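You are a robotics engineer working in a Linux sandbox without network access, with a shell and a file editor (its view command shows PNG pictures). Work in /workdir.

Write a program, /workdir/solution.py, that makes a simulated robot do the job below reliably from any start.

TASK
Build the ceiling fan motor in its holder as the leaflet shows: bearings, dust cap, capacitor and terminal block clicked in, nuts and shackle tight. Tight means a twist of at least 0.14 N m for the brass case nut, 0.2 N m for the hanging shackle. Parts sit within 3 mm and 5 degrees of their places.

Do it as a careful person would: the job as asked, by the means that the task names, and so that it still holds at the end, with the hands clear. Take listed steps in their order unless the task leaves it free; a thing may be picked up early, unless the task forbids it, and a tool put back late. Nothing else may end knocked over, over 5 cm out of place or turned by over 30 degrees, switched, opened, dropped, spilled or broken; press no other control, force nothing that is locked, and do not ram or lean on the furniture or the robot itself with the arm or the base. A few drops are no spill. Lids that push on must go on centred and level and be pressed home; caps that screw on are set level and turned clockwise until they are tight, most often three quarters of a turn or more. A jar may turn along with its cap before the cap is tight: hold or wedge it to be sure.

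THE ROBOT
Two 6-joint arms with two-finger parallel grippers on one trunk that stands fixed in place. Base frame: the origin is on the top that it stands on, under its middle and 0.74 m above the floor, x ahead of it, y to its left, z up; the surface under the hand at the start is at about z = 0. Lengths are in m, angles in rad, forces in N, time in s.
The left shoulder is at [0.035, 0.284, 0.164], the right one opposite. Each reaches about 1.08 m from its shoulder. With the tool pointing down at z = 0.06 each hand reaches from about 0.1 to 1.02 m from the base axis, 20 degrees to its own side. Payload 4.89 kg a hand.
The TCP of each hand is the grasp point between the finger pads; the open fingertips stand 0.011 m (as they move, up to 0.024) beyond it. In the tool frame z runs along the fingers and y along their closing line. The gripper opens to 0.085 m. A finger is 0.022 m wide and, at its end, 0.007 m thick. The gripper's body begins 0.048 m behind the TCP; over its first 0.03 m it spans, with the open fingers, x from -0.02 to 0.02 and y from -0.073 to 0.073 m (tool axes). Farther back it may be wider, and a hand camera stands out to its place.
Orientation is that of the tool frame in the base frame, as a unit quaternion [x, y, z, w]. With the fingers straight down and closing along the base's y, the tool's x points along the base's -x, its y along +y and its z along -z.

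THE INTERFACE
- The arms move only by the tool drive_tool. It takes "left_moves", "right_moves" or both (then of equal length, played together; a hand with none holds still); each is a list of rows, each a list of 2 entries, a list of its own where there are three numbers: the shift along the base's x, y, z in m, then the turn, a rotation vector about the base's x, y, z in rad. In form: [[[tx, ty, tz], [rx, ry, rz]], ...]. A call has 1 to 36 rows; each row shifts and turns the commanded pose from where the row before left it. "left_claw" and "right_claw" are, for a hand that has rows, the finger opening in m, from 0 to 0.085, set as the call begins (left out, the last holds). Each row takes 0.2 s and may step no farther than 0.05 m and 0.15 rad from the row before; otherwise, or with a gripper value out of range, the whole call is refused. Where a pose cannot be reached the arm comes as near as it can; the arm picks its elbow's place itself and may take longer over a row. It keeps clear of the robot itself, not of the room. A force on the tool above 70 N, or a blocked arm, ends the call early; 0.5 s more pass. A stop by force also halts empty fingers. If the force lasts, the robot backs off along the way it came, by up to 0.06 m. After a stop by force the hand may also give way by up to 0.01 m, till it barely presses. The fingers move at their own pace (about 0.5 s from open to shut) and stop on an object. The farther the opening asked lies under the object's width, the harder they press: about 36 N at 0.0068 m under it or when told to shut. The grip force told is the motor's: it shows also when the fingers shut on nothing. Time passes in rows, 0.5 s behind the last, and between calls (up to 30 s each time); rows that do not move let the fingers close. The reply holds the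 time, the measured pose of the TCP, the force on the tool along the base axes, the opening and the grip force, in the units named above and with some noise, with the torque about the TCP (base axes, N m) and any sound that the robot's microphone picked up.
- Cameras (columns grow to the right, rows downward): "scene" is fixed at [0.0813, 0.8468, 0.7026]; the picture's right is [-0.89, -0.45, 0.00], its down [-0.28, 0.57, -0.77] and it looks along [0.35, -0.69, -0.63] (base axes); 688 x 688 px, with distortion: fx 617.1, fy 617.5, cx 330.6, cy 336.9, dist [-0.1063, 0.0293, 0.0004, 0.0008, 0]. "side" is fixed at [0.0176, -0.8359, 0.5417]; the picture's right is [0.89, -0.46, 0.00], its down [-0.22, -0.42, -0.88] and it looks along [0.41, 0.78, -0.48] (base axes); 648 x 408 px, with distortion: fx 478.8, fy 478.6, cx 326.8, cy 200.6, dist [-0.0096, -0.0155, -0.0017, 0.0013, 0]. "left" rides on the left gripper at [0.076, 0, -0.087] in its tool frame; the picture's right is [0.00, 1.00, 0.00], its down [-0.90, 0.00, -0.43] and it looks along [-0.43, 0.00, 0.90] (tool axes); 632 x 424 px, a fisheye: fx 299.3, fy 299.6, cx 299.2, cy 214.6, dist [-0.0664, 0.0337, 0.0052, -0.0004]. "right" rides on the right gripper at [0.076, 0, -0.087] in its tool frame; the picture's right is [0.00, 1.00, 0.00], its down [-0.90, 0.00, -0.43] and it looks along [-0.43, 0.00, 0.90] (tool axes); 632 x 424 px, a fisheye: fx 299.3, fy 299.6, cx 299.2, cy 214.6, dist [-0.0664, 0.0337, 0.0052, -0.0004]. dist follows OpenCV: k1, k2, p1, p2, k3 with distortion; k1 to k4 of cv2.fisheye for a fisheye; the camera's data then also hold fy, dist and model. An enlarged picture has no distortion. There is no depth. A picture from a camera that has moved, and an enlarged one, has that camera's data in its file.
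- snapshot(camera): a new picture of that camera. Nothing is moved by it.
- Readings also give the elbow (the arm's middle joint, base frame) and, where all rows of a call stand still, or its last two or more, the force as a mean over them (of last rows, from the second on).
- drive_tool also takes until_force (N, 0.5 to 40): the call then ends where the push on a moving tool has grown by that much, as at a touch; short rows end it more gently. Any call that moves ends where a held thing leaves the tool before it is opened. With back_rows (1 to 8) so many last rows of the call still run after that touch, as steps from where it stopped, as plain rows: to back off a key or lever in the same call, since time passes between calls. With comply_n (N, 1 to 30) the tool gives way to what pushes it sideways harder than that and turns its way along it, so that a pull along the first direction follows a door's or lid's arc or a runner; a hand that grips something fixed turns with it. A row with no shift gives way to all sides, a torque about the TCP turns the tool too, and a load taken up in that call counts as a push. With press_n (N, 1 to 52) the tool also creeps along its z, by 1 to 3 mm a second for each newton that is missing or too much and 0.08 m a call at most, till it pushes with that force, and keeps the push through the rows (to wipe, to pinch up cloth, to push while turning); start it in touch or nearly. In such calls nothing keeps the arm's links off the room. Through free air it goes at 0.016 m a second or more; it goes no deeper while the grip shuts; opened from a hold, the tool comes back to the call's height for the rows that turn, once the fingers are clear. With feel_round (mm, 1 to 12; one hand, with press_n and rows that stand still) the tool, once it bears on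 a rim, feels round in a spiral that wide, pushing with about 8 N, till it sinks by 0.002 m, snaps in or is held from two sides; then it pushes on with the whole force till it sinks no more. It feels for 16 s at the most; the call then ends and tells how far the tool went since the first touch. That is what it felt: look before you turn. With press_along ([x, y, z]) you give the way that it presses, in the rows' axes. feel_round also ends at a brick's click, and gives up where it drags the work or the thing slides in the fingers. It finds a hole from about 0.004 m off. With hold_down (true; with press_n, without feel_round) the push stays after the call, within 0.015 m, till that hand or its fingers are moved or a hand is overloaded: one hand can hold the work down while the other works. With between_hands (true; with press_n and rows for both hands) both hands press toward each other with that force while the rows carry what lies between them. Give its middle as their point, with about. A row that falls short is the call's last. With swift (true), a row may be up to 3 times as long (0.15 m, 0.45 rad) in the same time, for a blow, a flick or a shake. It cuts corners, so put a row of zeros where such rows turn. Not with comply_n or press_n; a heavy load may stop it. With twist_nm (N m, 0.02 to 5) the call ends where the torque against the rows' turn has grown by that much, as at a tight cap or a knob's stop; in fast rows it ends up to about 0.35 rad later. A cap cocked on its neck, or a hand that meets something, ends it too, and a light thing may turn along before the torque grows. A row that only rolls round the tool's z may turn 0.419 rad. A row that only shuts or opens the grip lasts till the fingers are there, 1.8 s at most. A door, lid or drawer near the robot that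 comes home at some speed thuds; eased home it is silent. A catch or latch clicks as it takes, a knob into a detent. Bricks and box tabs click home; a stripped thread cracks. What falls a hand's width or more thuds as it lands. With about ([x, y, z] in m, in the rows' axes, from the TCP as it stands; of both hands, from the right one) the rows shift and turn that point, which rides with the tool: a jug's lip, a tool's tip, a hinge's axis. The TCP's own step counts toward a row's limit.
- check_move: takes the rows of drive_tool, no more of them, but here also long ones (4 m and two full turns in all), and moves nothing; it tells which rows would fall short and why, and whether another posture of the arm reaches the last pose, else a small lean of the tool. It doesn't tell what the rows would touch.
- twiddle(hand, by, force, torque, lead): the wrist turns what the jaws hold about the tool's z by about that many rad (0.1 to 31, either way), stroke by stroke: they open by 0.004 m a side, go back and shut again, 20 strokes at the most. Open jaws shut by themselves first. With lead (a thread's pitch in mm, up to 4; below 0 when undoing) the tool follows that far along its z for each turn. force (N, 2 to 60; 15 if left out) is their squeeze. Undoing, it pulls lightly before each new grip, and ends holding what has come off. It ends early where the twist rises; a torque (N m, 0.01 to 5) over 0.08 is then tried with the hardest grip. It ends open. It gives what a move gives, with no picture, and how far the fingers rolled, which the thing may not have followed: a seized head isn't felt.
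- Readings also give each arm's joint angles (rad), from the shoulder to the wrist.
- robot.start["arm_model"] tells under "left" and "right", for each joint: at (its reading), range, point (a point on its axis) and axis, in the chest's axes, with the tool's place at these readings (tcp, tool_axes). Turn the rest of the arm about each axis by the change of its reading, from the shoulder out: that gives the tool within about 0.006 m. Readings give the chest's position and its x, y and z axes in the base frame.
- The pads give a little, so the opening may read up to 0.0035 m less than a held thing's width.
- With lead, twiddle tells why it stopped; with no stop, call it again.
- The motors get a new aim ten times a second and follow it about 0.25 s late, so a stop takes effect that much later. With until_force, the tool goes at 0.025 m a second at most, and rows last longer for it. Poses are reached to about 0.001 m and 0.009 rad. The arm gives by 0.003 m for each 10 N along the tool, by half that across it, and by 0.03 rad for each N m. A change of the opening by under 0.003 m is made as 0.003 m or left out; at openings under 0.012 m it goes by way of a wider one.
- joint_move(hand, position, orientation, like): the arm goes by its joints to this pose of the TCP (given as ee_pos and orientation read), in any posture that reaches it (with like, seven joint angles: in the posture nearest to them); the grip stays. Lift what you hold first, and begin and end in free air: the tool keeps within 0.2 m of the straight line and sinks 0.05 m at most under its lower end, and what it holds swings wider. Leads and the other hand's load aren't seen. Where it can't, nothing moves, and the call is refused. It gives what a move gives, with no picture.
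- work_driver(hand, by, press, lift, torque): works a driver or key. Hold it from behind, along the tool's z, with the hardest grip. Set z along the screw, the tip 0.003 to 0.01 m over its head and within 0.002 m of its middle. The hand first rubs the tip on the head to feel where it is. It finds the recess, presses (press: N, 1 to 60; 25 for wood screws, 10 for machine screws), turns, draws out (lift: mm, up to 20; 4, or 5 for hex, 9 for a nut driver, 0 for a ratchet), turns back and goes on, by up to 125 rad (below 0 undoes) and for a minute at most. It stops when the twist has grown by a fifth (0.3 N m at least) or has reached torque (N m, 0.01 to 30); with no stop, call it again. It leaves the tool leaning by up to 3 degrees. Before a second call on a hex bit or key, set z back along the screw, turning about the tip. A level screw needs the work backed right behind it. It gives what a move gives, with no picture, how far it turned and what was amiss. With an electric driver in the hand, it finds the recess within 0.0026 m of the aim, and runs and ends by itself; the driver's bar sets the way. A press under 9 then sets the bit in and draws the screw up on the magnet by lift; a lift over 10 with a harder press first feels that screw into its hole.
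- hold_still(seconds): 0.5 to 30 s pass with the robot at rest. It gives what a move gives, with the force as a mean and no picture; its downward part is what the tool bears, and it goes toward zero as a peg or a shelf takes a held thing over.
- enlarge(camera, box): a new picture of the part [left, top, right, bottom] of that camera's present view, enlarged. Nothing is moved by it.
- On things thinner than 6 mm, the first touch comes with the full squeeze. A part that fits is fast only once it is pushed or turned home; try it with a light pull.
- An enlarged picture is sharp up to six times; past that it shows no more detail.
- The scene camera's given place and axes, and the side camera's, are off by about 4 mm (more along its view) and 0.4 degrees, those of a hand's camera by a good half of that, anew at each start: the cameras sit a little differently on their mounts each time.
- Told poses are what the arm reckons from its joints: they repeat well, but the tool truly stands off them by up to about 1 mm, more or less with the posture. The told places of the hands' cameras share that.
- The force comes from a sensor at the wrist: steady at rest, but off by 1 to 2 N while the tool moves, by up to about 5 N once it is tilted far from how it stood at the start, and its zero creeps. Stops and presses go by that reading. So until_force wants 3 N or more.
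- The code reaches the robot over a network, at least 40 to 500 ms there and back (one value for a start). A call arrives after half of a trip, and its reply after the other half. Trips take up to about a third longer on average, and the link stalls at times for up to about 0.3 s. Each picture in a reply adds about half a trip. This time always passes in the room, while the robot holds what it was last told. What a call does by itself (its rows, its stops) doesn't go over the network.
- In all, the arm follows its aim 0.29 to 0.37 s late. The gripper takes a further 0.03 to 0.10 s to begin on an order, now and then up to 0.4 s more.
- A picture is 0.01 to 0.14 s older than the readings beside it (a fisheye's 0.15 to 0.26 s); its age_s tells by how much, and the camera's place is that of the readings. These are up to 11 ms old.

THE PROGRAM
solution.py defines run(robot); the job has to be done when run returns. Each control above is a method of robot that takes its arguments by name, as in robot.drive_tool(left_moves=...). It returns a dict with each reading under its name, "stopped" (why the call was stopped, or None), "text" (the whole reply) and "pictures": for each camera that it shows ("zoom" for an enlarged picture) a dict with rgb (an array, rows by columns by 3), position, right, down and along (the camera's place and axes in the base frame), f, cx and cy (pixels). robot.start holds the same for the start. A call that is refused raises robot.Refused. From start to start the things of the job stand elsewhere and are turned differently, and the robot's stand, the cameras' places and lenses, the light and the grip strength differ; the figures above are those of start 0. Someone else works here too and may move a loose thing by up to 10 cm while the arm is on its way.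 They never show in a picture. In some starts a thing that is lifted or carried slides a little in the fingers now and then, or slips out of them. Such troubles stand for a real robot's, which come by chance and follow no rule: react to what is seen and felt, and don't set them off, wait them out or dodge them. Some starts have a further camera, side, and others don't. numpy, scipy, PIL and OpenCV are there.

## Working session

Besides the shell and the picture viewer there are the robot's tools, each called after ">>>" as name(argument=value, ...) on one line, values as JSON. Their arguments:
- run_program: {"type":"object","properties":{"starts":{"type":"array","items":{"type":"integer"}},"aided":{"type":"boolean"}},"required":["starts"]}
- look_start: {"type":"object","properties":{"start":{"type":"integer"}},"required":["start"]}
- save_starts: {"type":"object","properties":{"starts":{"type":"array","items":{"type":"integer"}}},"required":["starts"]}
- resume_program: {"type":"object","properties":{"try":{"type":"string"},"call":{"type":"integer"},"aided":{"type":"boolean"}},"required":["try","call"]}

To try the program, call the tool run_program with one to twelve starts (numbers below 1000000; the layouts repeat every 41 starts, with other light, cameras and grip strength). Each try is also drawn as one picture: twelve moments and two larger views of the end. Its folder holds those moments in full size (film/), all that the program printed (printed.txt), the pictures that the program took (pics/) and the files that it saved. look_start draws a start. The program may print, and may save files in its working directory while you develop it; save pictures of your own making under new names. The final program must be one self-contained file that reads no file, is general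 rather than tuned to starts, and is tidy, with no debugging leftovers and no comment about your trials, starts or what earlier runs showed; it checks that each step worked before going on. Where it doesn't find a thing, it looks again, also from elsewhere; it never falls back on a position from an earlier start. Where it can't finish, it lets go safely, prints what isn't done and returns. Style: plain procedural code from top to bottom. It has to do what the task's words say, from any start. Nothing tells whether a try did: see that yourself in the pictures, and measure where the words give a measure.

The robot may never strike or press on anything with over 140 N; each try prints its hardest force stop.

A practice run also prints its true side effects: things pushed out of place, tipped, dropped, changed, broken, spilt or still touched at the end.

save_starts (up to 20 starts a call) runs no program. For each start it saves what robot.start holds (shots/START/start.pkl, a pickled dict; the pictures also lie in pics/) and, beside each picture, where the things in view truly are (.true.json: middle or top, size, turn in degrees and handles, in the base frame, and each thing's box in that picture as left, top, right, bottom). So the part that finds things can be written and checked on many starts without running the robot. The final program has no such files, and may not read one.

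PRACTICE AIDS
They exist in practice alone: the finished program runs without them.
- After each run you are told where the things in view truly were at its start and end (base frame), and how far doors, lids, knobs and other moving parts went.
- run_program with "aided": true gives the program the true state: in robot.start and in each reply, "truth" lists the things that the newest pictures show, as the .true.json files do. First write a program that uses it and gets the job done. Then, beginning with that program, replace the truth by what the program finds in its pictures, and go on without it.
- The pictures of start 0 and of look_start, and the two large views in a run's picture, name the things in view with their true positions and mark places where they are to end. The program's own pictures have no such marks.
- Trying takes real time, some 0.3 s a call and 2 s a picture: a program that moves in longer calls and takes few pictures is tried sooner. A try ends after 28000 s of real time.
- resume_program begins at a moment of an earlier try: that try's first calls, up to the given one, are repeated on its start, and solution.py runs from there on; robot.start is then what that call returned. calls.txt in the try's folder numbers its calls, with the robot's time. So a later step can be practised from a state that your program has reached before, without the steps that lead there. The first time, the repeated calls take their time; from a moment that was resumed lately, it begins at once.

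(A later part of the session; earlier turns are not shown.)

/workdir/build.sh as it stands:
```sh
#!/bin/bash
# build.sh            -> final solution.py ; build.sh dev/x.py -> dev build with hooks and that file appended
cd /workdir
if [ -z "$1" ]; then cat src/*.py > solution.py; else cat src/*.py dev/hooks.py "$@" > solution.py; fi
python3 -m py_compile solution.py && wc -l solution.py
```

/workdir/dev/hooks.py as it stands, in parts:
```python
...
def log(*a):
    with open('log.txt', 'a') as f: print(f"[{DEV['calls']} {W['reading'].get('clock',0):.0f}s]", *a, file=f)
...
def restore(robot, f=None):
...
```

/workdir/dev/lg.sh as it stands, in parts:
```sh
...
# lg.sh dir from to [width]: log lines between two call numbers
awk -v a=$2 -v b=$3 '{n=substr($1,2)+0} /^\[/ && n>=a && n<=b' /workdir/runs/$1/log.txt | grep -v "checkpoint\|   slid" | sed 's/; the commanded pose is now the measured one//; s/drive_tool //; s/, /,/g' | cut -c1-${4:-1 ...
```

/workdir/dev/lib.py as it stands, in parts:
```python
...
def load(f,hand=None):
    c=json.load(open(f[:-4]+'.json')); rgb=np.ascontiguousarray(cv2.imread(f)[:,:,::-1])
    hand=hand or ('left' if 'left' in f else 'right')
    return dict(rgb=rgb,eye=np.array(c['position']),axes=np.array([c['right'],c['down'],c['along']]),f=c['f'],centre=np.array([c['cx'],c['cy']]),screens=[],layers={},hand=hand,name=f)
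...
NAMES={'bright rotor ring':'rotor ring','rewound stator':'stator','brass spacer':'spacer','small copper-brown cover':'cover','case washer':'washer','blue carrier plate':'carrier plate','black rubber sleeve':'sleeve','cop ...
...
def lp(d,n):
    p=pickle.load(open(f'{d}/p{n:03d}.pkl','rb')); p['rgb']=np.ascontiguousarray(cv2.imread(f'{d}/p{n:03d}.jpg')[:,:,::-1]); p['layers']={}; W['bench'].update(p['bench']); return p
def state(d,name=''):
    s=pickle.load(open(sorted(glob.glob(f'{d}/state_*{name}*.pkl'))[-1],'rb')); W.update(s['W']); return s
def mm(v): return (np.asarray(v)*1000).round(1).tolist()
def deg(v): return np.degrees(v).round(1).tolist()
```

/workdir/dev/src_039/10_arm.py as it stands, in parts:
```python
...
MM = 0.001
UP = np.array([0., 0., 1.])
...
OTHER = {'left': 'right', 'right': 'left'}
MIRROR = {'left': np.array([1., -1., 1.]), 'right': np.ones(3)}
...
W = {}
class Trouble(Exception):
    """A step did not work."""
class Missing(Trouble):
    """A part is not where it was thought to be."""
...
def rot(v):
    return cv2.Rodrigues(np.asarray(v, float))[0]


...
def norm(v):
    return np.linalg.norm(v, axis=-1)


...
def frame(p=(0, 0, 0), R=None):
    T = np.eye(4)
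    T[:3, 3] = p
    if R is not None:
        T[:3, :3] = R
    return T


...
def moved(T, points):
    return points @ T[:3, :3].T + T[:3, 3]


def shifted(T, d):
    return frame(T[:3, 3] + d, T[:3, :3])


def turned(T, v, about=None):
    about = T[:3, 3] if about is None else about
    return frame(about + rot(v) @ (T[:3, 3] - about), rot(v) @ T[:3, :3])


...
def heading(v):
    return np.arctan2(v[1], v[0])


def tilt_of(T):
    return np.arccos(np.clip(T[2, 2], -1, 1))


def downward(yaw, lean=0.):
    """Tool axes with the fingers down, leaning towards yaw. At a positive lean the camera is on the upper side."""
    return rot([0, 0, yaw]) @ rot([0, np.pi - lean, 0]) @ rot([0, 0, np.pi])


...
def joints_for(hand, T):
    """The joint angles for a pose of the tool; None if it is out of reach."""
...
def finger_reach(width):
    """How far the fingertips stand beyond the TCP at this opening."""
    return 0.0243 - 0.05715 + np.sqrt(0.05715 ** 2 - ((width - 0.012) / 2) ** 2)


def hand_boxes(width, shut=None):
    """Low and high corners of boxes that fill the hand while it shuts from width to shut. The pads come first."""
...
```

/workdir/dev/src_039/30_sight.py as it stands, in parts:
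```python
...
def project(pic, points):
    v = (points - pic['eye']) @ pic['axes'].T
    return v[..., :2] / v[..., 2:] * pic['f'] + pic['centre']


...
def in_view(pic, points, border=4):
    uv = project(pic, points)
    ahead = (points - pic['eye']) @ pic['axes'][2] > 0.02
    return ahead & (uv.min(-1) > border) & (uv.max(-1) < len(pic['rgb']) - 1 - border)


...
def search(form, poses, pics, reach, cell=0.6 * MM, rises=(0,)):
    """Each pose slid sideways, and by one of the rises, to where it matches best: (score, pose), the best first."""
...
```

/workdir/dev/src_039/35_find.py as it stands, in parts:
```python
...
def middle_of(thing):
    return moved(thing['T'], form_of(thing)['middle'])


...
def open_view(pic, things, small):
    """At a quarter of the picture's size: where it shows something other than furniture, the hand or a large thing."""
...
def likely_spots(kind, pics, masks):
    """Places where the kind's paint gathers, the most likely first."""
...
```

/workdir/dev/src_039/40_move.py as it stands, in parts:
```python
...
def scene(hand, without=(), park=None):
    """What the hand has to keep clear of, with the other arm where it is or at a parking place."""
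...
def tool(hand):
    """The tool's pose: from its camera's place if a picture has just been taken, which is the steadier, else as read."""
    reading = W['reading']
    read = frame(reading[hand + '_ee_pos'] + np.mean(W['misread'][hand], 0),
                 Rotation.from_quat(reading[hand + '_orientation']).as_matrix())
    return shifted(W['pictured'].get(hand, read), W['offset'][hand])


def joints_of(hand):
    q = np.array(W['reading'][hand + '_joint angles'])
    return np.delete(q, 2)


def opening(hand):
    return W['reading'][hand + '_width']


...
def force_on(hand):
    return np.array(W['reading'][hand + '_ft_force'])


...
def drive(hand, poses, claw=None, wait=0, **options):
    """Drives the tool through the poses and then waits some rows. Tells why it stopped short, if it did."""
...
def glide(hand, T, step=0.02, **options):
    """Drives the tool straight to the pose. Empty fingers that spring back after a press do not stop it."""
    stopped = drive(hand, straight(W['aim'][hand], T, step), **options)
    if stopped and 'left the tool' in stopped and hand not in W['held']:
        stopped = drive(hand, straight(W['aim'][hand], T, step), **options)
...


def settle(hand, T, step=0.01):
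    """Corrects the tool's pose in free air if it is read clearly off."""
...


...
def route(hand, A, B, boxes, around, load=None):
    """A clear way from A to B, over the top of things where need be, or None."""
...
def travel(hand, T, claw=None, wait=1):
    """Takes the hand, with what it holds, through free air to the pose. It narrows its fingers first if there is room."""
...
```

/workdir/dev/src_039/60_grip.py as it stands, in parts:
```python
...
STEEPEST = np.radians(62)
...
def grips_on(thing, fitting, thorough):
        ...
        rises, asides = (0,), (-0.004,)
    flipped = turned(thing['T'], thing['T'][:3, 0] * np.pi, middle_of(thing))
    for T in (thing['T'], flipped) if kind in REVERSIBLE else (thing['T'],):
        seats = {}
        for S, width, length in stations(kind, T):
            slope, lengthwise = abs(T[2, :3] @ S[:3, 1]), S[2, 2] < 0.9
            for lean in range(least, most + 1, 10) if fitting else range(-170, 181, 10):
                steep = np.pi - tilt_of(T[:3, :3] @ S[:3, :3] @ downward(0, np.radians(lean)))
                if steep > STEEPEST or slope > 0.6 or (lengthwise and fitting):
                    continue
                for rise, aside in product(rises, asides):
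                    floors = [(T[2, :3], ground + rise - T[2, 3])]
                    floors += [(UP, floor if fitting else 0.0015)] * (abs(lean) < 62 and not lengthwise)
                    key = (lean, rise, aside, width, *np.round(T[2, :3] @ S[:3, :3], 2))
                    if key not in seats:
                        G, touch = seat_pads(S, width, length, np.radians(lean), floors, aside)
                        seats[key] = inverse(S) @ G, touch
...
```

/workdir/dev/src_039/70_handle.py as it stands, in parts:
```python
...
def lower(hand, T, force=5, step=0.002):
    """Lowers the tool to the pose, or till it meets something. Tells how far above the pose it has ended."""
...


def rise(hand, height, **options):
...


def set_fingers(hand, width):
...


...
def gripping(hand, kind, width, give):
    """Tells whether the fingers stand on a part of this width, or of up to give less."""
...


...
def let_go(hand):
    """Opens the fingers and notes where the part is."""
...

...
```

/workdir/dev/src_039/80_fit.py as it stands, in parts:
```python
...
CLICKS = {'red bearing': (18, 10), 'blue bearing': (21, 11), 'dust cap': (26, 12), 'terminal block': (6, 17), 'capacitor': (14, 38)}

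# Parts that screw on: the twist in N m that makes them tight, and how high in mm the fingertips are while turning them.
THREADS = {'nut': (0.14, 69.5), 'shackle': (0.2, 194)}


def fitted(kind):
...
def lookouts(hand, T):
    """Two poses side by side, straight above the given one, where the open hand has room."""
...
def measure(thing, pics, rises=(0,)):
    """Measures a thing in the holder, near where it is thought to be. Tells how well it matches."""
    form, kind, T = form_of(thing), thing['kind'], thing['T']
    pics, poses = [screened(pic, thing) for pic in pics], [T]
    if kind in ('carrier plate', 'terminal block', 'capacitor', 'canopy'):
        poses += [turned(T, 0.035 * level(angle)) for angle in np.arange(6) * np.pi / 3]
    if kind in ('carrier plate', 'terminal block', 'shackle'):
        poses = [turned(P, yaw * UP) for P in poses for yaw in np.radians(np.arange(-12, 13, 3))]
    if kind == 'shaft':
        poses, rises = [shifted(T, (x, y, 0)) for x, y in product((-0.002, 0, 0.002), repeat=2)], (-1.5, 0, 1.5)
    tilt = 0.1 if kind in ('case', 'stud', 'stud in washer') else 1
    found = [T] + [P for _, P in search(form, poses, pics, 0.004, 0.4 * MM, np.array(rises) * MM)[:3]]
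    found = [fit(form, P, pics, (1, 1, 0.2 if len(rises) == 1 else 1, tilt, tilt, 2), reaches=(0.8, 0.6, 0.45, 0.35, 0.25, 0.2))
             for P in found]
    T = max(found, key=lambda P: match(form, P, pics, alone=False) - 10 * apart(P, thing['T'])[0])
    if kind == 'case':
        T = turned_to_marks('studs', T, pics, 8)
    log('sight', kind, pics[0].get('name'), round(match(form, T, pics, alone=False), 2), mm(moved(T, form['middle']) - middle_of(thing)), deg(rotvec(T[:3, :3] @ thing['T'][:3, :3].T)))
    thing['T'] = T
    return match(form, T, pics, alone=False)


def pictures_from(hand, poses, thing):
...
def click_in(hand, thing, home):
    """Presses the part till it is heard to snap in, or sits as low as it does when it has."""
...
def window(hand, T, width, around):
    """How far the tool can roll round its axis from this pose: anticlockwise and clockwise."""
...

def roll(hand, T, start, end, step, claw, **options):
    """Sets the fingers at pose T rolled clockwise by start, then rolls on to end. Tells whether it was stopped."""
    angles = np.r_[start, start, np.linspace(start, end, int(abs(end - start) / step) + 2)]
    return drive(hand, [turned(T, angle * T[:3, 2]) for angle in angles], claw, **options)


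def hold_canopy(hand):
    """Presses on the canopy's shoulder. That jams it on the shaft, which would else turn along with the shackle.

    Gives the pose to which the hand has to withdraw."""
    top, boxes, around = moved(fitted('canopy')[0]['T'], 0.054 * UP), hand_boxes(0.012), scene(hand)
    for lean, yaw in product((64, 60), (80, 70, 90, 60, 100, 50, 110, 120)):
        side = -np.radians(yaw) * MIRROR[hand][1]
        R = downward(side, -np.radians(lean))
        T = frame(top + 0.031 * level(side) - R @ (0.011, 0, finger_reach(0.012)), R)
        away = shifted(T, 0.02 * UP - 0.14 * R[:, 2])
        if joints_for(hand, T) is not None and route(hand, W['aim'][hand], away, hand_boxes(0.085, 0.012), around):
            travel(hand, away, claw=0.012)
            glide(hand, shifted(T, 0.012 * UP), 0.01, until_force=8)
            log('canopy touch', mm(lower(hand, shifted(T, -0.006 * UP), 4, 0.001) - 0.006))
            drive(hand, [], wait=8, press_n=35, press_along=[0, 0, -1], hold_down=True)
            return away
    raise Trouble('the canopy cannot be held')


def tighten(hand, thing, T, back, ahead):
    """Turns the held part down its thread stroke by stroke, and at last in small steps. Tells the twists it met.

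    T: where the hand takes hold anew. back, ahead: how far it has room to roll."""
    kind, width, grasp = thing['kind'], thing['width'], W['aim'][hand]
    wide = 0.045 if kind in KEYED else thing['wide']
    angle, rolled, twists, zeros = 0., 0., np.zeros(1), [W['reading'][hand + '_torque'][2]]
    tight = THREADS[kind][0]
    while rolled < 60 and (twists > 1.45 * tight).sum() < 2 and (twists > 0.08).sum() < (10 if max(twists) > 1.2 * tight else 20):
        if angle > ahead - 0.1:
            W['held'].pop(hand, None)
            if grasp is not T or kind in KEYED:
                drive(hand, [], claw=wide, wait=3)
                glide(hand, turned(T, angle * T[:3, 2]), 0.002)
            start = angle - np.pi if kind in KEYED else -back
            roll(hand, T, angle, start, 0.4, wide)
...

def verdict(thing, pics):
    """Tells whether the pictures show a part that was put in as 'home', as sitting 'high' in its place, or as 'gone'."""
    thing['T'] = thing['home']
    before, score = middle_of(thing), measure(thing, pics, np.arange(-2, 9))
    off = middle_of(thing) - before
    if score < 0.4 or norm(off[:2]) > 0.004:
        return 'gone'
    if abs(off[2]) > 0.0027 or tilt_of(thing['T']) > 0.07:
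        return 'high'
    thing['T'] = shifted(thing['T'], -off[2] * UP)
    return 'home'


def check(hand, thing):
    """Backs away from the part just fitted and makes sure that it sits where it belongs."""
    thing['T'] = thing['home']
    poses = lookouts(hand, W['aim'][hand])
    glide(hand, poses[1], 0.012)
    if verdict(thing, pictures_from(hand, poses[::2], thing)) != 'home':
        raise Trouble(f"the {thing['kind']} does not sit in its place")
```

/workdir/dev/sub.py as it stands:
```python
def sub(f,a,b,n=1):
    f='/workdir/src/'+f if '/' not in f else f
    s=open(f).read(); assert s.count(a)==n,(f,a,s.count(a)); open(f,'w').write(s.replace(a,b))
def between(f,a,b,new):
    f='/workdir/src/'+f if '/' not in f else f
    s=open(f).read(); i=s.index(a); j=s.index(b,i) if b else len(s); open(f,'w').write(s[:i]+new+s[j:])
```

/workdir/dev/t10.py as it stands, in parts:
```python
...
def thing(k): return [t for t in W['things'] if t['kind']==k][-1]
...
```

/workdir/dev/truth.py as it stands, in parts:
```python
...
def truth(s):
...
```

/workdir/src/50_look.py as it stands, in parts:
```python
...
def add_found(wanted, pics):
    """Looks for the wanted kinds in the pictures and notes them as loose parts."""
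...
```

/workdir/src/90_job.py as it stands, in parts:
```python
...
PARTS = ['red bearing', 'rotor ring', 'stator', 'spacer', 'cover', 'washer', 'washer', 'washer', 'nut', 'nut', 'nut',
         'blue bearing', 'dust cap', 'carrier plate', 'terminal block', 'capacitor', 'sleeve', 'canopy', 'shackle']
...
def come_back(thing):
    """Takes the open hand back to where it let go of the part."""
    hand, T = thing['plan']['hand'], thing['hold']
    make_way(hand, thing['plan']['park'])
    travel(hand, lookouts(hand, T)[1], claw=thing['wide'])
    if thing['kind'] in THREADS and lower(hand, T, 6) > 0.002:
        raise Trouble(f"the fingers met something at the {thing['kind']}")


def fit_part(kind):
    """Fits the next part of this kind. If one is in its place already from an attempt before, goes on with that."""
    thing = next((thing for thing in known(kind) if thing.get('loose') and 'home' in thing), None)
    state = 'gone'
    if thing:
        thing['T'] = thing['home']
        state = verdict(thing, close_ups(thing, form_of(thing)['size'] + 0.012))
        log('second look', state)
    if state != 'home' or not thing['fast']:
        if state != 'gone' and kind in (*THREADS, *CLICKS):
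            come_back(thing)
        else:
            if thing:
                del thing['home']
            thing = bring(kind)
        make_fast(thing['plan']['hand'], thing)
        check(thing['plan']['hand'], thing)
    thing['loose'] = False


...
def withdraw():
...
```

```bash
cd /workdir; cat runs/043_start15/log.txt | sed 's/, /,/g; s/L \[481.*//; s/; the commanded pose is now the measured one//' | cut -c1-200
```

```text
[891 2323s] open R [368.1,-118.1,221.3] [-1.1,-0.2,0.1] [0.01,-0.13,0.01] 34.3 
[894 2327s] regripped R [366.7,-119.2,220.7] [-0.5,-0.7,0.4] [0.08,-0.07,-0.01] 24.0 
[895 2329s] stroke 0 R [367.1,-119.9,220.7] [-2.2,-1.7,-0.4] [-0.05,-0.12,0.02] 26.4 
[898 2337s] stroke 1 R [366.9,-119.7,220.3] [-1.8,-2.3,-0.2] [0.02,-0.07,0.02] 26.4 
[901 2344s] stroke 2 R [367.0,-119.8,220.3] [-1.4,-2.0,-0.5] [-0.05,-0.02,0.01] 26.0 
[904 2351s] stroke 3 R [366.8,-119.2,220.6] [-1.0,-0.7,0.0] [0.02,-0.07,0.02] 26.4 
[907 2358s] stroke 4 R [367.0,-119.4,220.2] [-1.1,-0.7,-0.1] [0.04,-0.08,0.0] 26.9 
[910 2365s] stroke 5 R [366.9,-119.2,220.6] [-1.0,-0.3,-0.6] [0.0,-0.06,0.0] 27.2 
[913 2373s] stroke 6 R [366.8,-119.4,220.5] [-1.1,-0.5,-0.7] [0.0,-0.07,0.0] 26.9 
[916 2380s] stroke 7 R [366.9,-119.2,220.2] [-1.1,-0.4,-0.2] [0.0,-0.08,0.01] 26.9 
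[919 2387s]    drive_tool {'right_claw': 0.0265} -> ['stopped in row 11 (right hand): the held thing left the tool'] [366.1,-118.8,221.2] F [-1.1,0.0,0.2] M [-0.02,-0.08,0.05] w 0.0252
[919 2387s] stroke 8 R [366.6,-119.1,221.0] [-1.1,0.0,0.2] [-0.02,-0.08,0.05] 25.2 
[923 2393s] gripped R [366.6,-119.0,221.2] [0.4,0.1,1.6] [0.01,-0.13,-0.02] 24.0 
[924 2394s] free -0.34 R [366.9,-119.2,221.2] [-0.3,0.3,2.5] [-0.02,-0.1,0.05] 24.0 
[925 2395s] free -0.24 R [367.0,-119.1,221.2] [-0.5,0.2,2.4] [-0.02,-0.11,0.04] 24.0 
[926 2396s] free -0.14 R [367.1,-119.1,221.2] [-0.6,0.4,2.5] [-0.07,-0.12,0.03] 24.0 
[927 2399s]    drive_tool {'press_n': 40} -> [] [367.3,-118.2,206.3] F [-0.1,0.5,23.5] M [0.22,-0.33,-0.02] w 0.024
[927 2399s] right pressed R [367.8,-118.5,206.1] [-0.1,0.5,23.5] [0.22,-0.33,-0.02] 24.0 L [480.9,498.1,366.2] [1.3,-1.2,1.1] [0.18,0.2,0.01]
[928 2400s] right40 -0.04 R [367.8,-118.3,206.1] [-0.5,-1.1,23.2] [0.09,-0.24,0.07] 24.0 L [480.9,498.0,366.2] [1.0,-0.9,1.1] [0.15,0.16,0.0]
[929 2401s] right40 0.05 R [367.9,-118.4,206.1] [-0.2,-1.2,23.5] [0.09,-0.21,0.07] 24.0 L [480.9,498.0,366.2] [1.0,-0.7,0.8] [0.12,0.14,0.01]
[930 2402s] right40 0.15 R [368.1,-118.8,206.1] [0.0,-1.9,23.1] [-0.14,-0.13,0.07] 24.0 L [480.9,498.0,366.2] [1.1,-0.8,1.1] [0.13,0.16,0.0]
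[931 2403s] right40 0.25 R [368.0,-119.0,206.1] [0.2,-1.7,22.7] [0.02,-0.4,0.07] 24.0 L [480.9,498.0,366.2] [1.1,-0.9,0.9] [0.14,0.16,-0.01]
[932 2404s] right40 0.35 R [368.1,-119.2,206.0] [-0.7,-4.0,23.6] [-0.05,-0.43,0.09] 24.0 L [480.9,498.0,366.3] [0.9,-0.9,1.3] [0.14,0.13,-0.01]
[936 2422s] above R [365.8,-120.6,211.0] [-1.1,-0.2,-0.5] [0.01,-0.12,-0.02] 32.5 L [368.0,-106.3,175.5] [-4.9,2.4,0.8] [-0.09,-0.24,0.66]
[937 2425s] canopy touch 64 80 -0.2
[938 2427s]    drive_tool {'press_n': 30,'press_along': [0,0,-1],'hold_down': True} -> [] [367.3,-105.9,166.0] F [-5.8,0.9,28.2] M [-0.46,-0.04,0.69] w 0.0553
[938 2427s] left 30 R [365.8,-120.5,211.1] [-1.2,-0.2,-0.5] [0.01,-0.13,-0.03] 32.5 L [368.0,-106.0,166.3] [-5.8,0.9,28.2] [-0.46,-0.04,0.69]
[939 2430s] gripped R [365.7,-120.5,211.2] [-1.5,0.1,-0.4] [0.06,-0.11,-0.04] 24.0 L [367.9,-105.8,166.6] [-7.2,3.9,30.6] [-0.5,0.07,0.72]
[940 2431s] left30 0.45 R [365.4,-120.3,211.2] [-1.1,-0.2,-0.9] [0.01,-0.13,0.04] 24.0 L [367.9,-105.9,166.6] [-6.8,3.1,31.0] [-0.48,0.06,0.66]
[941 2432s] left30 0.55 R [365.8,-120.3,211.1] [-3.1,0.4,-0.3] [0.02,-0.06,0.07] 24.0 L [368.2,-106.0,166.6] [-5.6,2.7,31.1] [-0.44,0.09,0.67]
[942 2433s] left30 0.65 R [365.5,-120.3,211.1] [-2.0,0.8,-0.5] [0.18,-0.22,0.03] 24.0 L [368.0,-106.0,166.5] [-6.4,3.4,31.0] [-0.46,0.03,0.68]
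[943 2434s] left30 0.75 R [366.1,-119.9,210.9] [-2.8,1.0,-0.5] [0.3,-0.09,0.09] 24.0 L [368.2,-105.8,166.5] [-5.1,2.8,31.3] [-0.43,0.09,0.65]
[944 2435s] left30 0.85 R [365.6,-120.3,210.9] [-1.0,2.2,-0.2] [0.34,-0.19,0.12] 24.0 L [367.9,-106.1,166.5] [-6.3,2.1,30.6] [-0.52,0.04,0.62]
[945 2438s]    drive_tool {'press_n': 50,'press_along': [0,0,-1],'hold_down': True} -> [] [367.2,-105.8,165.9] F [-7.6,2.4,49.5] M [-0.7,0.15,0.78] w 0.0532
[945 2438s] left 50 R [365.6,-120.3,210.9] [-0.9,2.3,-0.3] [0.34,-0.18,0.02] 24.0 L [367.9,-105.9,166.2] [-7.6,2.4,49.5] [-0.7,0.15,0.78]
[946 2439s] left50 0.95 R [365.7,-120.2,210.8] [-1.4,2.1,-0.2] [0.37,-0.21,0.11] 24.0 L [367.9,-106.0,166.1] [-6.9,2.5,49.5] [-0.71,0.18,0.67]
[947 2440s] left50 1.05 R [365.7,-120.2,210.8] [-1.4,2.2,-0.5] [0.37,-0.15,0.11] 24.0 L [367.9,-106.0,166.1] [-7.3,2.3,48.8] [-0.73,0.18,0.68]
[948 2441s] left50 1.15 R [365.2,-120.1,210.9] [-0.6,1.9,-0.5] [0.36,-0.19,0.12] 24.0 L [367.8,-105.9,166.1] [-7.7,2.9,49.2] [-0.71,0.17,0.66]
[949 2442s] left50 1.25 R [365.2,-120.3,210.9] [-0.1,2.5,-0.4] [0.38,-0.16,0.15] 24.0 L [367.8,-106.1,166.1] [-7.5,2.3,49.2] [-0.74,0.17,0.61]
[950 2443s] left50 1.35 R [365.5,-120.1,210.9] [-1.0,2.1,-0.4] [0.35,-0.17,0.13] 24.0 L [367.9,-106.0,166.0] [-7.7,2.7,49.2] [-0.75,0.16,0.67]
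[951 2444s] left50 1.44 R [365.3,-120.3,210.9] [-0.7,2.9,-0.3] [0.31,-0.25,0.15] 24.0 L [367.8,-106.1,166.0] [-8.0,2.4,49.2] [-0.75,0.14,0.66]
[953 2447s]    drive_tool {'press_n': 35} -> [] [366.2,-119.7,206.5] F [-4.4,0.3,34.0] M [0.12,-0.16,0.03] w 0.0236
[953 2447s] right pressed R [366.7,-120.0,206.3] [-4.4,0.3,34.0] [0.12,-0.16,0.03] 23.6 L [368.5,-105.6,166.0] [-6.1,2.0,49.2] [-0.67,0.26,0.71]
[954 2448s] both 1.55 R [366.7,-119.8,206.2] [-4.4,-0.4,34.0] [0.09,-0.13,0.18] 23.6 L [368.5,-105.6,165.9] [-5.9,2.0,48.9] [-0.65,0.25,0.59]
[955 2449s] both 1.65 R [366.7,-119.8,206.2] [-4.5,-0.8,34.1] [0.14,-0.16,0.17] 23.6 L [368.5,-105.6,165.9] [-6.2,2.6,49.1] [-0.63,0.25,0.6]
[956 2450s] both 1.75 R [366.7,-119.8,206.2] [-4.4,-0.7,34.1] [0.14,-0.12,0.22] 23.6 L [368.4,-105.6,165.9] [-6.5,2.7,48.7] [-0.67,0.23,0.59]
[957 2452s] both 1.84 R [366.7,-120.1,206.2] [-3.7,-0.2,33.9] [-0.1,-0.05,0.2] 23.6 L [368.4,-105.8,165.9] [-6.4,1.9,48.9] [-0.65,0.23,0.59]
[958 2453s] both 1.94 R [366.7,-119.9,206.1] [-4.3,-0.4,34.1] [0.07,-0.1,0.22] 23.6 L [368.4,-105.6,165.8] [-6.5,2.3,48.6] [-0.63,0.24,0.57]
[959 2454s] both 2.04 R [366.7,-119.9,206.1] [-4.1,-0.1,33.5] [0.1,-0.12,0.22] 23.6 L [368.4,-105.7,165.8] [-6.6,2.5,48.2] [-0.67,0.24,0.56]
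```

```bash
cd /workdir
for s in 5 8 10 15 16 17; do echo == $s; python3 - <<EOF
import re
cur=[]
for l in open('runs/039_start$s/log.txt'):
    m=re.search(r'rolled ([\d.]+) twist ([-\d.]+)',l)
    if m: cur.append((float(m[1]),float(m[2])))
    if 'gripped' in l: g=l.split()[-5:]; gl=re.search(r'width \S+ \S+ (\S+)',l)[1]
    if 'checkpoint nut ' in l:
        print(gl,' '.join(f'{a:.1f}:{b*100:.0f}' for a,b in cur if a>34)); cur=[]
EOF
done
```

```text
== 5
29.8 34.3:3 35.5:2 36.7:2 37.9:3 38.8:10 39.0:8 39.2:9 39.5:19 39.8:11 40.0:19 40.2:15 40.4:11 40.7:14 40.9:10
29.8 34.6:-3 36.8:1 38.3:10 38.5:12 38.7:15 39.0:11 39.2:6 39.5:19 39.7:13 39.9:18 40.2:12 40.4:10 40.7:16
29.4 35.7:-1 37.4:10 37.6:7 37.8:12 38.0:30 38.2:13 38.5:12 38.7:14 39.0:1 39.2:15 39.5:8 39.7:13 40.0:10
== 8
41.3 34.2:-1 35.7:2 37.2:-2 38.6:10 38.9:13 39.1:21 39.4:23
42.2 35.0:2 37.2:2 38.2:10 38.4:8 38.7:13 38.9:20 39.1:21 39.4:21
41.4 35.7:-3 37.8:10 38.1:12 38.3:26 38.5:28
== 10
39.4 35.0:1 36.4:-4 37.8:-0 38.7:10 38.9:7 39.1:10 39.4:6 39.6:18 39.9:14 40.1:7 40.4:15 40.5:13 40.6:30 40.7:30
39.5 34.2:1 36.4:2 37.6:10 37.9:6 38.1:6 38.3:8 38.5:12 38.7:30 38.8:30
39.7 34.1:-1 36.3:2 37.5:10 37.7:8 37.9:13 38.2:18 38.4:10 38.6:4 38.9:9 39.1:19 39.4:17 39.6:6 39.8:30 39.9:30
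== 15
32.0 34.5:-2 35.6:1 36.7:2 37.8:3 38.7:10 38.9:8 39.1:10 39.4:11 39.6:6 39.9:13 40.1:11 40.4:20 40.6:11 40.8:13 41.0:14 41.2:10
31.7 34.7:2 36.9:4 37.5:10 37.8:6 38.0:6 38.3:7 39.1:17 39.2:30 39.5:11 39.7:9 40.0:11 40.2:8 40.5:17 40.7:6 41.0:19 41.2:8 41.5:12 41.7:22
31.8 35.8:-2 37.3:10 37.5:17 37.7:16 37.9:10 38.0:15 38.2:30 38.3:30
== 16
36.8 34.6:-0 36.0:3 37.2:-1 38.5:10 38.8:5 39.0:5 39.3:11 39.5:18 39.8:15 40.0:14 40.2:16 40.5:14 40.7:10 41.0:16 41.1:30
37.2 35.2:-0 37.3:5 38.0:10 38.2:4 38.5:6 38.7:14 38.9:20 39.2:13 39.4:13 39.5:30 39.6:30
36.7 35.9:-3 37.6:10 37.9:16 38.1:16 38.3:10 38.6:18 38.8:11 39.1:9 39.3:13 39.6:3 39.8:18 40.1:7 40.3:20
== 17
32.7 35.3:1 36.6:1 38.0:-0 38.7:10 38.9:10 39.1:18 39.4:19 39.5:30 39.8:14 40.0:12 40.3:20 40.5:11 40.8:14
32.7 35.4:2 37.4:10 37.7:2 37.9:5 38.1:9 38.4:9 38.6:11 38.9:20 39.1:13 39.4:10 39.6:9 39.9:14 40.1:14
32.3 36.1:1 37.5:10 37.8:17 38.0:12 38.2:14 38.5:2 38.7:12 38.9:19 39.2:11 39.4:15 39.7:14 39.9:11
```

```bash
cd /workdir; python3 - <<'EOF'
import re,glob,collections
rows=collections.defaultdict(list)
for f in sorted(glob.glob('runs/039_start*/log.txt')):
    L=open(f).read().split('\n'); kind=None
    for i,l in enumerate(L):
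        m=re.search(r'hover ([a-z ]+) p\d',l)
        if m: kind=m[1]
        m=re.search(r'in hand (p\d+) (\S+) (\S+) (\S+) (\[.*?\]) (\[.*?\])',l)
        if m:
            n=re.search(r'slid (p\d+) (\S+) (\S+) (\S+) (\[.*?\]) (\[.*?\])',L[i+1])
            a,b=float(m[3]),float(n[3])
            rows[kind].append(a)
            if b>a+0.08: print(f[5:16],kind,m[1],a,b,n[5],n[6])
for k,v in rows.items(): print(k,sorted(v))
EOF
```

```text
039_start10 rotor ring p048 0.56 0.8 [0.2, -0.4, 2.9] [2.5, -0.1, -0.0]
039_start15 rotor ring p042 0.44 0.68 [1.0, 0.3, 3.1] [-2.2, 1.0, 0.0]
039_start15 terminal block p164 0.4 0.55 [-0.2, -0.7, 4.4] [-0.0, 11.4, -0.2]
039_start15 shackle p210 0.14 0.48 [0.3, -0.4, 0.8] [-0.3, -4.9, -0.3]
039_start16 rotor ring p037 0.56 0.79 [0.6, 0.4, 3.8] [1.9, -0.4, -0.0]
039_start16 spacer p053 0.56 0.68 [-1.7, 0.2, 2.9] [-0.6, -0.7, -0.7]
039_start17 rotor ring p036 0.41 0.57 [0.0, -0.2, 2.1] [-1.5, -0.6, 0.1]
039_start17 shackle p199 0.36 0.7 [1.0, -1.1, -2.6] [0.4, 11.6, -0.7]
039_start5/ rotor ring p036 0.45 0.71 [0.7, 0.1, 3.2] [-2.4, -0.8, -0.1]
039_start8/ rotor ring p036 0.56 0.66 [0.4, -0.5, 1.7] [-1.2, 0.4, -0.0]
red bearing [0.7, 0.71, 0.72, 0.75, 0.79]
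rotor ring [0.41, 0.44, 0.45, 0.56, 0.56, 0.56]
stator [0.63, 0.63, 0.66, 0.66, 0.67, 0.67]
spacer [0.56, 0.69, 0.72, 0.73, 0.74, 0.76, 0.78]
cover [0.6, 0.62, 0.62, 0.65, 0.69, 0.71]
washer [0.69, 0.71, 0.76, 0.76, 0.78, 0.78, 0.8, 0.81, 0.81, 0.84, 0.84, 0.84, 0.85, 0.85, 0.85, 0.86, 0.86, 0.87]
nut [0.61, 0.62, 0.62, 0.64, 0.64, 0.66, 0.67, 0.67, 0.67, 0.68, 0.68, 0.69, 0.69, 0.69, 0.69, 0.7, 0.7, 0.7, 0.7, 0.7, 0.7, 0.71, 0.71, 0.71, 0.71, 0.71, 0.72, 0.72, 0.72, 0.72, 0.72, 0.72, 0.72, 0.74, 0.74, 0.74, 0.74, 0.75, 0.75, 0.75, 0.76, 0.76, 0.76, 0.77, 0.77]
blue bearing [0.81, 0.85, 0.85, 0.88, 0.88]
dust cap [0.79, 0.81, 0.83, 0.84, 0.86, 0.87]
carrier plate [0.71, 0.72, 0.73, 0.76, 0.76, 0.81]
terminal block [0.35, 0.4, 0.45, 0.46, 0.47, 0.53, 0.55, 0.56]
capacitor [0.45, 0.52, 0.52, 0.59, 0.65, 0.67, 0.67, 0.72]
sleeve [0.68, 0.73, 0.79, 0.81, 0.81, 0.81, 0.81]
canopy [0.57, 0.6, 0.63, 0.63, 0.67, 0.69]
shackle [0.14, 0.36, 0.38, 0.45, 0.45, 0.46, 0.46, 0.48, 0.49, 0.51, 0.53, 0.53, 0.54, 0.55, 0.56, 0.59, 0.6]
```

```bash
cd /workdir; python3 - <<'EOF'
exec(open('dev/sub.py').read())
f='80_fit.py'
sub(f,"""# Parts that screw on: the twist in N m that makes them tight, and how high in mm the fingertips are while turning them.
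THREADS = {'nut': (0.14, 69.5), 'shackle': (0.2, 194)}
""","""# Parts that screw on, and the twist in N m that makes them tight.
THREADS = {'nut': 0.14, 'shackle': 0.2}
""")
sub(f,"""    if kind in ('carrier plate', 'terminal block', 'shackle'):
        poses = [turned(P, yaw * UP) for P in poses for yaw in np.radians(np.arange(-12, 13, 3))]
""","""    if kind in ('carrier plate', 'terminal block', 'shackle'):
        span = 90 if kind == 'shackle' else 12
        poses = [turned(P, yaw * UP) for P in poses for yaw in np.radians(np.arange(-span, span + 1, 3))]
""")
between(f,"def roll(","def verdict",'''def roll(hand, T, start, end, step, claw, **options):
    """Sets the fingers at pose T rolled clockwise by start, then rolls on to end. Tells whether it was stopped."""
    angles = np.r_[start, start, np.linspace(start, end, int(abs(end - start) / step) + 2)]
    return drive(hand, [turned(T, angle * T[:3, 2]) for angle in angles], claw, **options)


def twist_on(hand):
    return W['reading'][hand + '_torque'][2]


def upright_at(spot, tips, width, R):
    """The tool's pose straight over the spot, turned like R, with its fingertips at this height in mm."""
    return frame((*spot[:2], tips * MM + finger_reach(width)), downward(heading(R[:, 1]) - np.pi / 2))


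def turn_nut_down(hand, nut, grasp, T, back, ahead):
    """Turns the nut down its stud stroke by stroke, and at last in small steps. Tells the twists it met.

    grasp: where the hand holds it. T: where it takes hold anew. back, ahead: how far it has room to roll."""
    angle, rolled, twists, stops, zeros = 0., 0., np.zeros(1), 0, [twist_on(hand)]
    tight = THREADS['nut']
    while rolled < 60 and (twists > 0.08).sum() < 20:
        if angle > ahead - 0.1:
            if grasp is not T:
                drive(hand, [], claw=nut['wide'], wait=3)
                glide(hand, turned(T, angle * T[:3, 2]), 0.002)
            roll(hand, T, angle, -back, 0.4, nut['wide'])
            grasp, angle = T, -back
            zeros.append(twist_on(hand))
        seated, before = max(twists[-3:]) > 0.08, joints_of(hand)[5]
        end = min(ahead, angle + (0.25 if seated else np.pi))
        stopped = roll(hand, grasp, angle, end, 0.07 if seated else 0.3, 0., wait=2, twist_nm=0.3 if seated else 0.14)
        gone = (joints_of(hand)[5] - before) * MIRROR[hand][1]
        angle, rolled = angle + gone, rolled + max(gone, 0.1)
        stopped = bool(stopped) and 'torque' in stopped
        twists, stops = np.r_[twists, 0.1 if stopped else twist_on(hand) - np.mean(zeros)], stops + (stopped and seated)
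        log('rolled', round(rolled, 2), 'twist', round(twists[-1], 3), stops, mm(opening(hand)), force_on(hand))
        if abs(opening(hand) - nut['width']) > 0.004:
            raise Missing('the nut has left the fingers')
        if max(twists) > 1.2 * tight and ((twists > 1.45 * tight).sum() + stops > 1 or (twists > 0.08).sum() > 9):
            break
    return max(*twists, 0.3 * (stops > 2))


def screw_nut(hand, nut):
    """Screws the nut on till it is tight, and lets go of it."""
    grasp = W['aim'][hand]
    T = upright_at(grasp[:3, 3], 69.5, nut['width'], grasp[:3, :3])
    if W['held'].pop(hand, None) and np.pi - tilt_of(grasp) > 0.035:
        grasp = T = upright_at((grasp @ nut['grip'])[:3, 3], 69.5, nut['width'], grasp[:3, :3])
        set_fingers(hand, nut['wide'])
        glide(hand, T, 0.002)
    nut['hold'] = T
    try:
        back, ahead = window(hand, T, nut['width'], scene(hand, [nut]))
        log('window', back, ahead)
        if back + ahead < 0.6:
            raise Trouble('no room to turn the nut')
        twist = turn_nut_down(hand, nut, grasp, T, back, ahead)
    finally:
        set_fingers(hand, nut['wide'])
    if twist < THREADS['nut']:
        raise Trouble(f'the nut took a twist of only {twist:.2f} N m')


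def over_shackle(hand, shackle, turn, tips):
    """Takes the open hand over the shackle, with its closing line at this angle to the pin and room to roll on.

    Gives the pose at which its fingertips are at the given height in mm."""
    poses = [upright_at(middle_of(shackle), tips, 0.025, shackle['T'][:3, :3] @ rot((turn + half) * UP)) for half in (0, np.pi)]
    T = max(poses, key=lambda T: window(hand, T, 0.034, scene(hand, [shackle]))[1])
    travel(hand, shifted(T, (0.245 - tips * MM) * UP), claw=0.042)
    return T


def run_down(hand, shackle, T, strokes):
    """Runs the shackle down by half turns. The fingers drive it loosely, so that they do not lever on the shaft."""
    back, ahead = window(hand, T, 0.034, scene(hand, [shackle]))
    log('window', back, ahead)
    if back + ahead < np.pi:
        raise Trouble('no room to turn the shackle')
    end, zero = min(ahead, np.pi), joints_of(hand)[5]
    for goal, claw in [(min(end, 0.5), 0.)] + [(end, 0.0265), (end - np.pi, 0.042)] * strokes:
        for _ in range(3):
            if not roll(hand, T, (joints_of(hand)[5] - zero) * MIRROR[hand][1], goal, 0.4, claw):
                break
        log('stroke', round(goal, 1), mm(opening(hand)), force_on(hand))
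    roll(hand, T, end - np.pi, end - np.pi, 0.4, 0.042)


def hold_canopy(hand):
    """Presses on the canopy, with a fingertip on each side of its boss. The shaft is held by the friction this makes.

    Gives the pose to which the hand has to withdraw."""
    top, around = moved(fitted('canopy')[0]['T'], 0.054 * UP), scene(hand)
    for lean, yaw in product((64, 60), (80, 70, 90, 60, 100, 50, 110, 120)):
        R = downward(-np.radians(yaw) * MIRROR[hand][1], -np.radians(lean))
        T = frame(top - R @ (0.011, 0, finger_reach(0.054)), R)
        away = shifted(T, 0.008 * UP - 0.14 * R[:, 2])
        if joints_for(hand, T) is not None and route(hand, W['aim'][hand], away, hand_boxes(0.085, 0.054), around):
            travel(hand, away, claw=0.054)
            if glide(hand, shifted(T, 0.008 * UP), 0.01, until_force=6) or lower(hand, shifted(T, -0.006 * UP), 4, 0.001) > 0.011:
                glide(hand, away, 0.01)
                raise Trouble('the fingers met something at the canopy')
            drive(hand, [], wait=10, press_n=52, press_along=[0, 0, -1], hold_down=True)
            return away
    raise Trouble('the canopy cannot be held')


def pull_tight(hand, shackle):
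    """Grips the shackle's cheeks, bears on the ends of its pin and turns it till the shaft slips. Tells the twist."""
    T, other = over_shackle(hand, shackle, 0, shackle['T'][2, 3] / MM + 48.5), OTHER[hand]
    away, twists = hold_canopy(other), []
    try:
        zero = twist_on(hand)
        lower(hand, T, 5, 0.004)
        drive(hand, [], wait=2)
        zero = (zero + twist_on(hand)) / 2
        set_fingers(hand, 0.)
        log('cheeks', mm(opening(hand)), mm(tool(hand)[:3, 3] - T[:3, 3]), force_on(hand), force_on(other))
        if gripping(hand, 'shackle', 0.0264, 0.002):
            drive(hand, [], wait=10, press_n=48)
            for _ in range(12):
                drive(hand, [turned(W['aim'][hand], angle * T[:3, 2]) for angle in (0.06, 0.12)])
                twists.append(twist_on(hand) - zero)
                log('twist', round(twists[-1], 3), mm(opening(hand)), mm(tool(hand)[:3, 3] - T[:3, 3]), force_on(hand), force_on(other))
    finally:
        rise(hand, 0.012, claw=0.042)
        rise(hand, 0.04)
        rise(other, 0.014)
        glide(other, away)
    return np.mean(sorted(twists)[-4:]) if twists else 0.


def screw_shackle(hand, shackle):
    """Screws the shackle on till it is tight, and lets go of it."""
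    home, twist = shackle['home'], 0.
    if hand in W['held']:
        let_go(hand)
        T = upright_at(home[:3, 3], 196, 0.025, tool(hand)[:3, :3])
        glide(hand, T, 0.002)
        settle(hand, T)
        run_down(hand, shackle, T, 9)
    for _ in range(4):
        if step_back(hand, shackle) == 'gone':
            raise Missing('the shackle is not on the shaft')
        height = (shackle['T'] - home)[2, 3] / MM
        log('shackle height', round(height, 1), deg(heading(shackle['T'][:3, 0])))
        if height < 1.2:
            twist = pull_tight(hand, shackle)
            if twist > 1.1 * THREADS['shackle']:
                return
        else:
            T = over_shackle(hand, shackle, np.pi / 2, 196)
            if lower(hand, T, 5, 0.004) < 0.002:
                run_down(hand, shackle, T, int(height / 0.75) + 2)
    if twist < THREADS['shackle']:
        raise Trouble(f'the shackle took a twist of only {twist:.2f} N m')


def make_fast(hand, thing):
    """Screws the part tight, clicks it in or just lets go of it, as its kind asks."""
    if thing['kind'] == 'nut':
        screw_nut(hand, thing)
    elif thing['kind'] == 'shackle':
        screw_shackle(hand, thing)
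    elif hand in W['held']:
        let_go(hand)
    if thing['kind'] in CLICKS:
        click_in(hand, thing, thing['home'])
    thing['fast'] = True


''')
between(f,"def verdict",None,'''def verdict(thing, pics):
    """Tells whether the pictures show a part that was put in as 'home', as sitting 'high' in its place, or as 'gone'."""
    thing['T'] = thing['home']
    before, score = middle_of(thing), measure(thing, pics, np.arange(-2, 9))
    off = middle_of(thing) - before
    if score < 0.4 or norm(off[:2]) > 0.004:
        return 'gone'
    if abs(off[2]) > 0.0027 or tilt_of(thing['T']) > 0.07:
        return 'high'
    if thing['kind'] != 'shackle':
        thing['T'] = shifted(thing['T'], -off[2] * UP)
    return 'home'


def step_back(hand, thing):
    """Backs away from the part just put in and tells how it sits."""
    thing['T'] = thing['home']
    poses = lookouts(hand, W['aim'][hand])
    glide(hand, poses[1], 0.012)
    return verdict(thing, pictures_from(hand, poses[::2], thing))
''')
g='90_job.py'
sub(g,"""        check(thing['plan']['hand'], thing)
""","""        if step_back(thing['plan']['hand'], thing) != 'home':
            raise Trouble(f'the {kind} does not sit in its place')
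""")
sub(g,"if thing['kind'] in THREADS and lower(hand, T, 6) > 0.002:\n        raise Trouble(f\"the fingers met something at the {thing['kind']}\")","if thing['kind'] == 'nut' and lower(hand, T, 6) > 0.002:\n        raise Trouble('the fingers met something at the nut')")
sub('60_grip.py',"if steep > STEEPEST or slope > 0.6 or (lengthwise and fitting):","if steep > STEEPEST or slope > 0.6 or (fitting and (lengthwise or (kind == 'shackle' and width > 0.03))):")
EOF
python3 - <<'EOF'
exec(open('/workdir/dev/lib.py').read())
for y in (0,1,2.5): 
    R=downward(y); print(np.round(R[:,1],2), np.allclose(upright_at(np.zeros(3),0,.02,R)[:3,:3],R))
EOF
```

```text
[ 0. -1.  0.] False
[ 0.84 -0.54  0.  ] False
[0.6 0.8 0. ] False
```

```bash
cd /workdir; python3 - <<'EOF'
exec(open('dev/sub.py').read())
f='80_fit.py'
sub(f,"downward(heading(R[:, 1]) - np.pi / 2)","downward(heading(R[:, 1]) + np.pi / 2)")
sub(f,"    roll(hand, T, end - np.pi, end - np.pi, 0.4, 0.042)\n","")
sub(f,"""force_on(hand), force_on(other))
    finally:
        rise(hand, 0.012, claw=0.042)
        rise(hand, 0.04)
        rise(other, 0.014)
""","""force_on(hand), force_on(other))
            drive(hand, [], wait=6, press_n=2)
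    finally:
        set_fingers(hand, 0.042)
        rise(hand, 0.04)
        rise(other, 0.02)
""")
EOF
cat > dev/e31.py <<'EOF'
def run(robot):
    try:
        restore(robot)
        thing = W['held']['right']
        make_fast('right', thing)
        log('verdict', step_back('right', thing))
        withdraw()
    except Exception:
        log('FATAL', traceback.format_exc())
EOF
./build.sh dev/e31.py
cat > dev/t31.py <<'EOF'
exec(open('/workdir/dev/lib.py').read())
import resource
s=int(sys.argv[1]); d=f'/workdir/runs/039_start{s}'; st=state(d,'survey'); n=st['n']
pics=[lp(d,i) for i in range(n-7,n+1)]
W['bench']=st['W']['bench']; W['things']=W['things'][:2]
print('rss0',resource.getrusage(0).ru_maxrss//1024); t0=time.time()
_g=guesses
def guesses(kind,pics,things):
    out=_g(kind,pics,things)
    if 'bearing' in kind:
        c=[np.array(t['centre']) for t in truth(s) if NAMES.get(t['name'])==kind][0]
        masks=[open_view(p,things,True) for p in pics]
        print(kind,'true',mm(c),'spots',[mm(x) for x in likely_spots(kind,pics,masks)][:5],'guesses',[(round(g['score'],2),mm(middle_of(g))) for g in sorted(out,key=lambda g:-g['score'])[:3]])
        print([(p['name'],np.round(project(p,c)),m[tuple((project(p,c)[::-1]//4).astype(int))]) for p,m in zip(pics,masks) if in_view(p,c)])
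    return out
add_found(PARTS,pics)
print([(t['kind'],round(t.get('score',0),2)) for t in W['things']])
print('rss',resource.getrusage(0).ru_maxrss//1024,'layers MB',sum(v.nbytes for p in pics for v in p['layers'].values())>>20,time.time()-t0)
EOF
(for s in 5 10; do python3 dev/t31.py $s; done > /tmp/t31.txt 2>&1 &)
```

```text
2418 solution.py
```

>>> resume_program(try="039_start15", call=890)

```text
start 15: the program ran to its end; ended at 2507 s after 93 calls; force stops 0; side effects: none; picture: runs/044_start15/film.png
truly, at the start (base frame, m): bright rotor ring middle [0.391, 0.263, 0.01], turned 93.0 degrees; rewound stator middle [0.461, -0.311, 0.082], turned -86.0 degrees; brass spacer middle [0.414, -0.561, 0.007], turned -86.0 degrees; small copper-brown cover middle [0.431, 0.071, 0.019], turned -88.0 degrees; case washer middle [0.438, -0.409, 0.021], turned -90.0 degrees; case washer middle [0.438, -0.455, 0.021], turned -90.0 degrees; case washer middle [0.438, -0.501, 0.021], turned -90.0 degrees; blue carrier plate middle [0.243, 0.142, 0.014], turned -40.0 degrees; black rubber sleeve middle [0.562, -0.42, 0.014], turned -84.0 degrees; copper-brown canopy middle [0.214, 0.021, 0.034], turned 0.0 degrees; red-sealed bearing middle [0.2, -0.154, 0.005], turned -56.0 degrees; brass case nut middle [0.207, -0.157, 0.02], turned -170.0 degrees; brass case nut middle [0.507, -0.201, 0.01], turned -87.0 degrees; brass case nut middle [0.218, -0.207, 0.01], turned 82.0 degrees; blue-sealed bearing middle [0.133, -0.301, 0.006], turned 175.0 degrees; steel dust cap middle [0.26, -0.399, 0.006], turned 8.0 degrees
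truly, at the end (base frame, m): small copper-brown cover middle [0.366, -0.12, 0.063], turned 149.0 degrees; case washer middle [0.439, -0.121, 0.05], turned -145.0 degrees; case washer middle [0.329, -0.182, 0.05], turned 49.0 degrees; case washer middle [0.331, -0.056, 0.05], turned 128.0 degrees; copper-brown canopy middle [0.366, -0.121, 0.128], turned -124.0 degrees; brass case nut middle [0.439, -0.121, 0.065], turned 33.0 degrees; brass case nut middle [0.33, -0.056, 0.065], turned -175.0 degrees; brass case nut middle [0.329, -0.183, 0.065], turned -47.0 degrees; steel dust cap middle [0.366, -0.12, 0.082], turned -37.0 degrees; hanging shackle middle [0.366, -0.12, 0.189], turned -16.0 degrees; front guard middle [0.45, 0.515, 0.026], turned -90.0 degrees; motor parts board middle [0.435, -0.455, 0.012], turned -90.0 degrees; green speed button middle [0.3, 0.503, 0.02], turned -90.0 degrees; yellow speed button middle [0.3, 0.543, 0.02], turned -90.0 degrees; white spinner nut middle [0.294, 0.455, 0.022], turned -90.0 degrees; silver centre cap middle [0.365, 0.365, 0.006], turned -90.0 degrees
```

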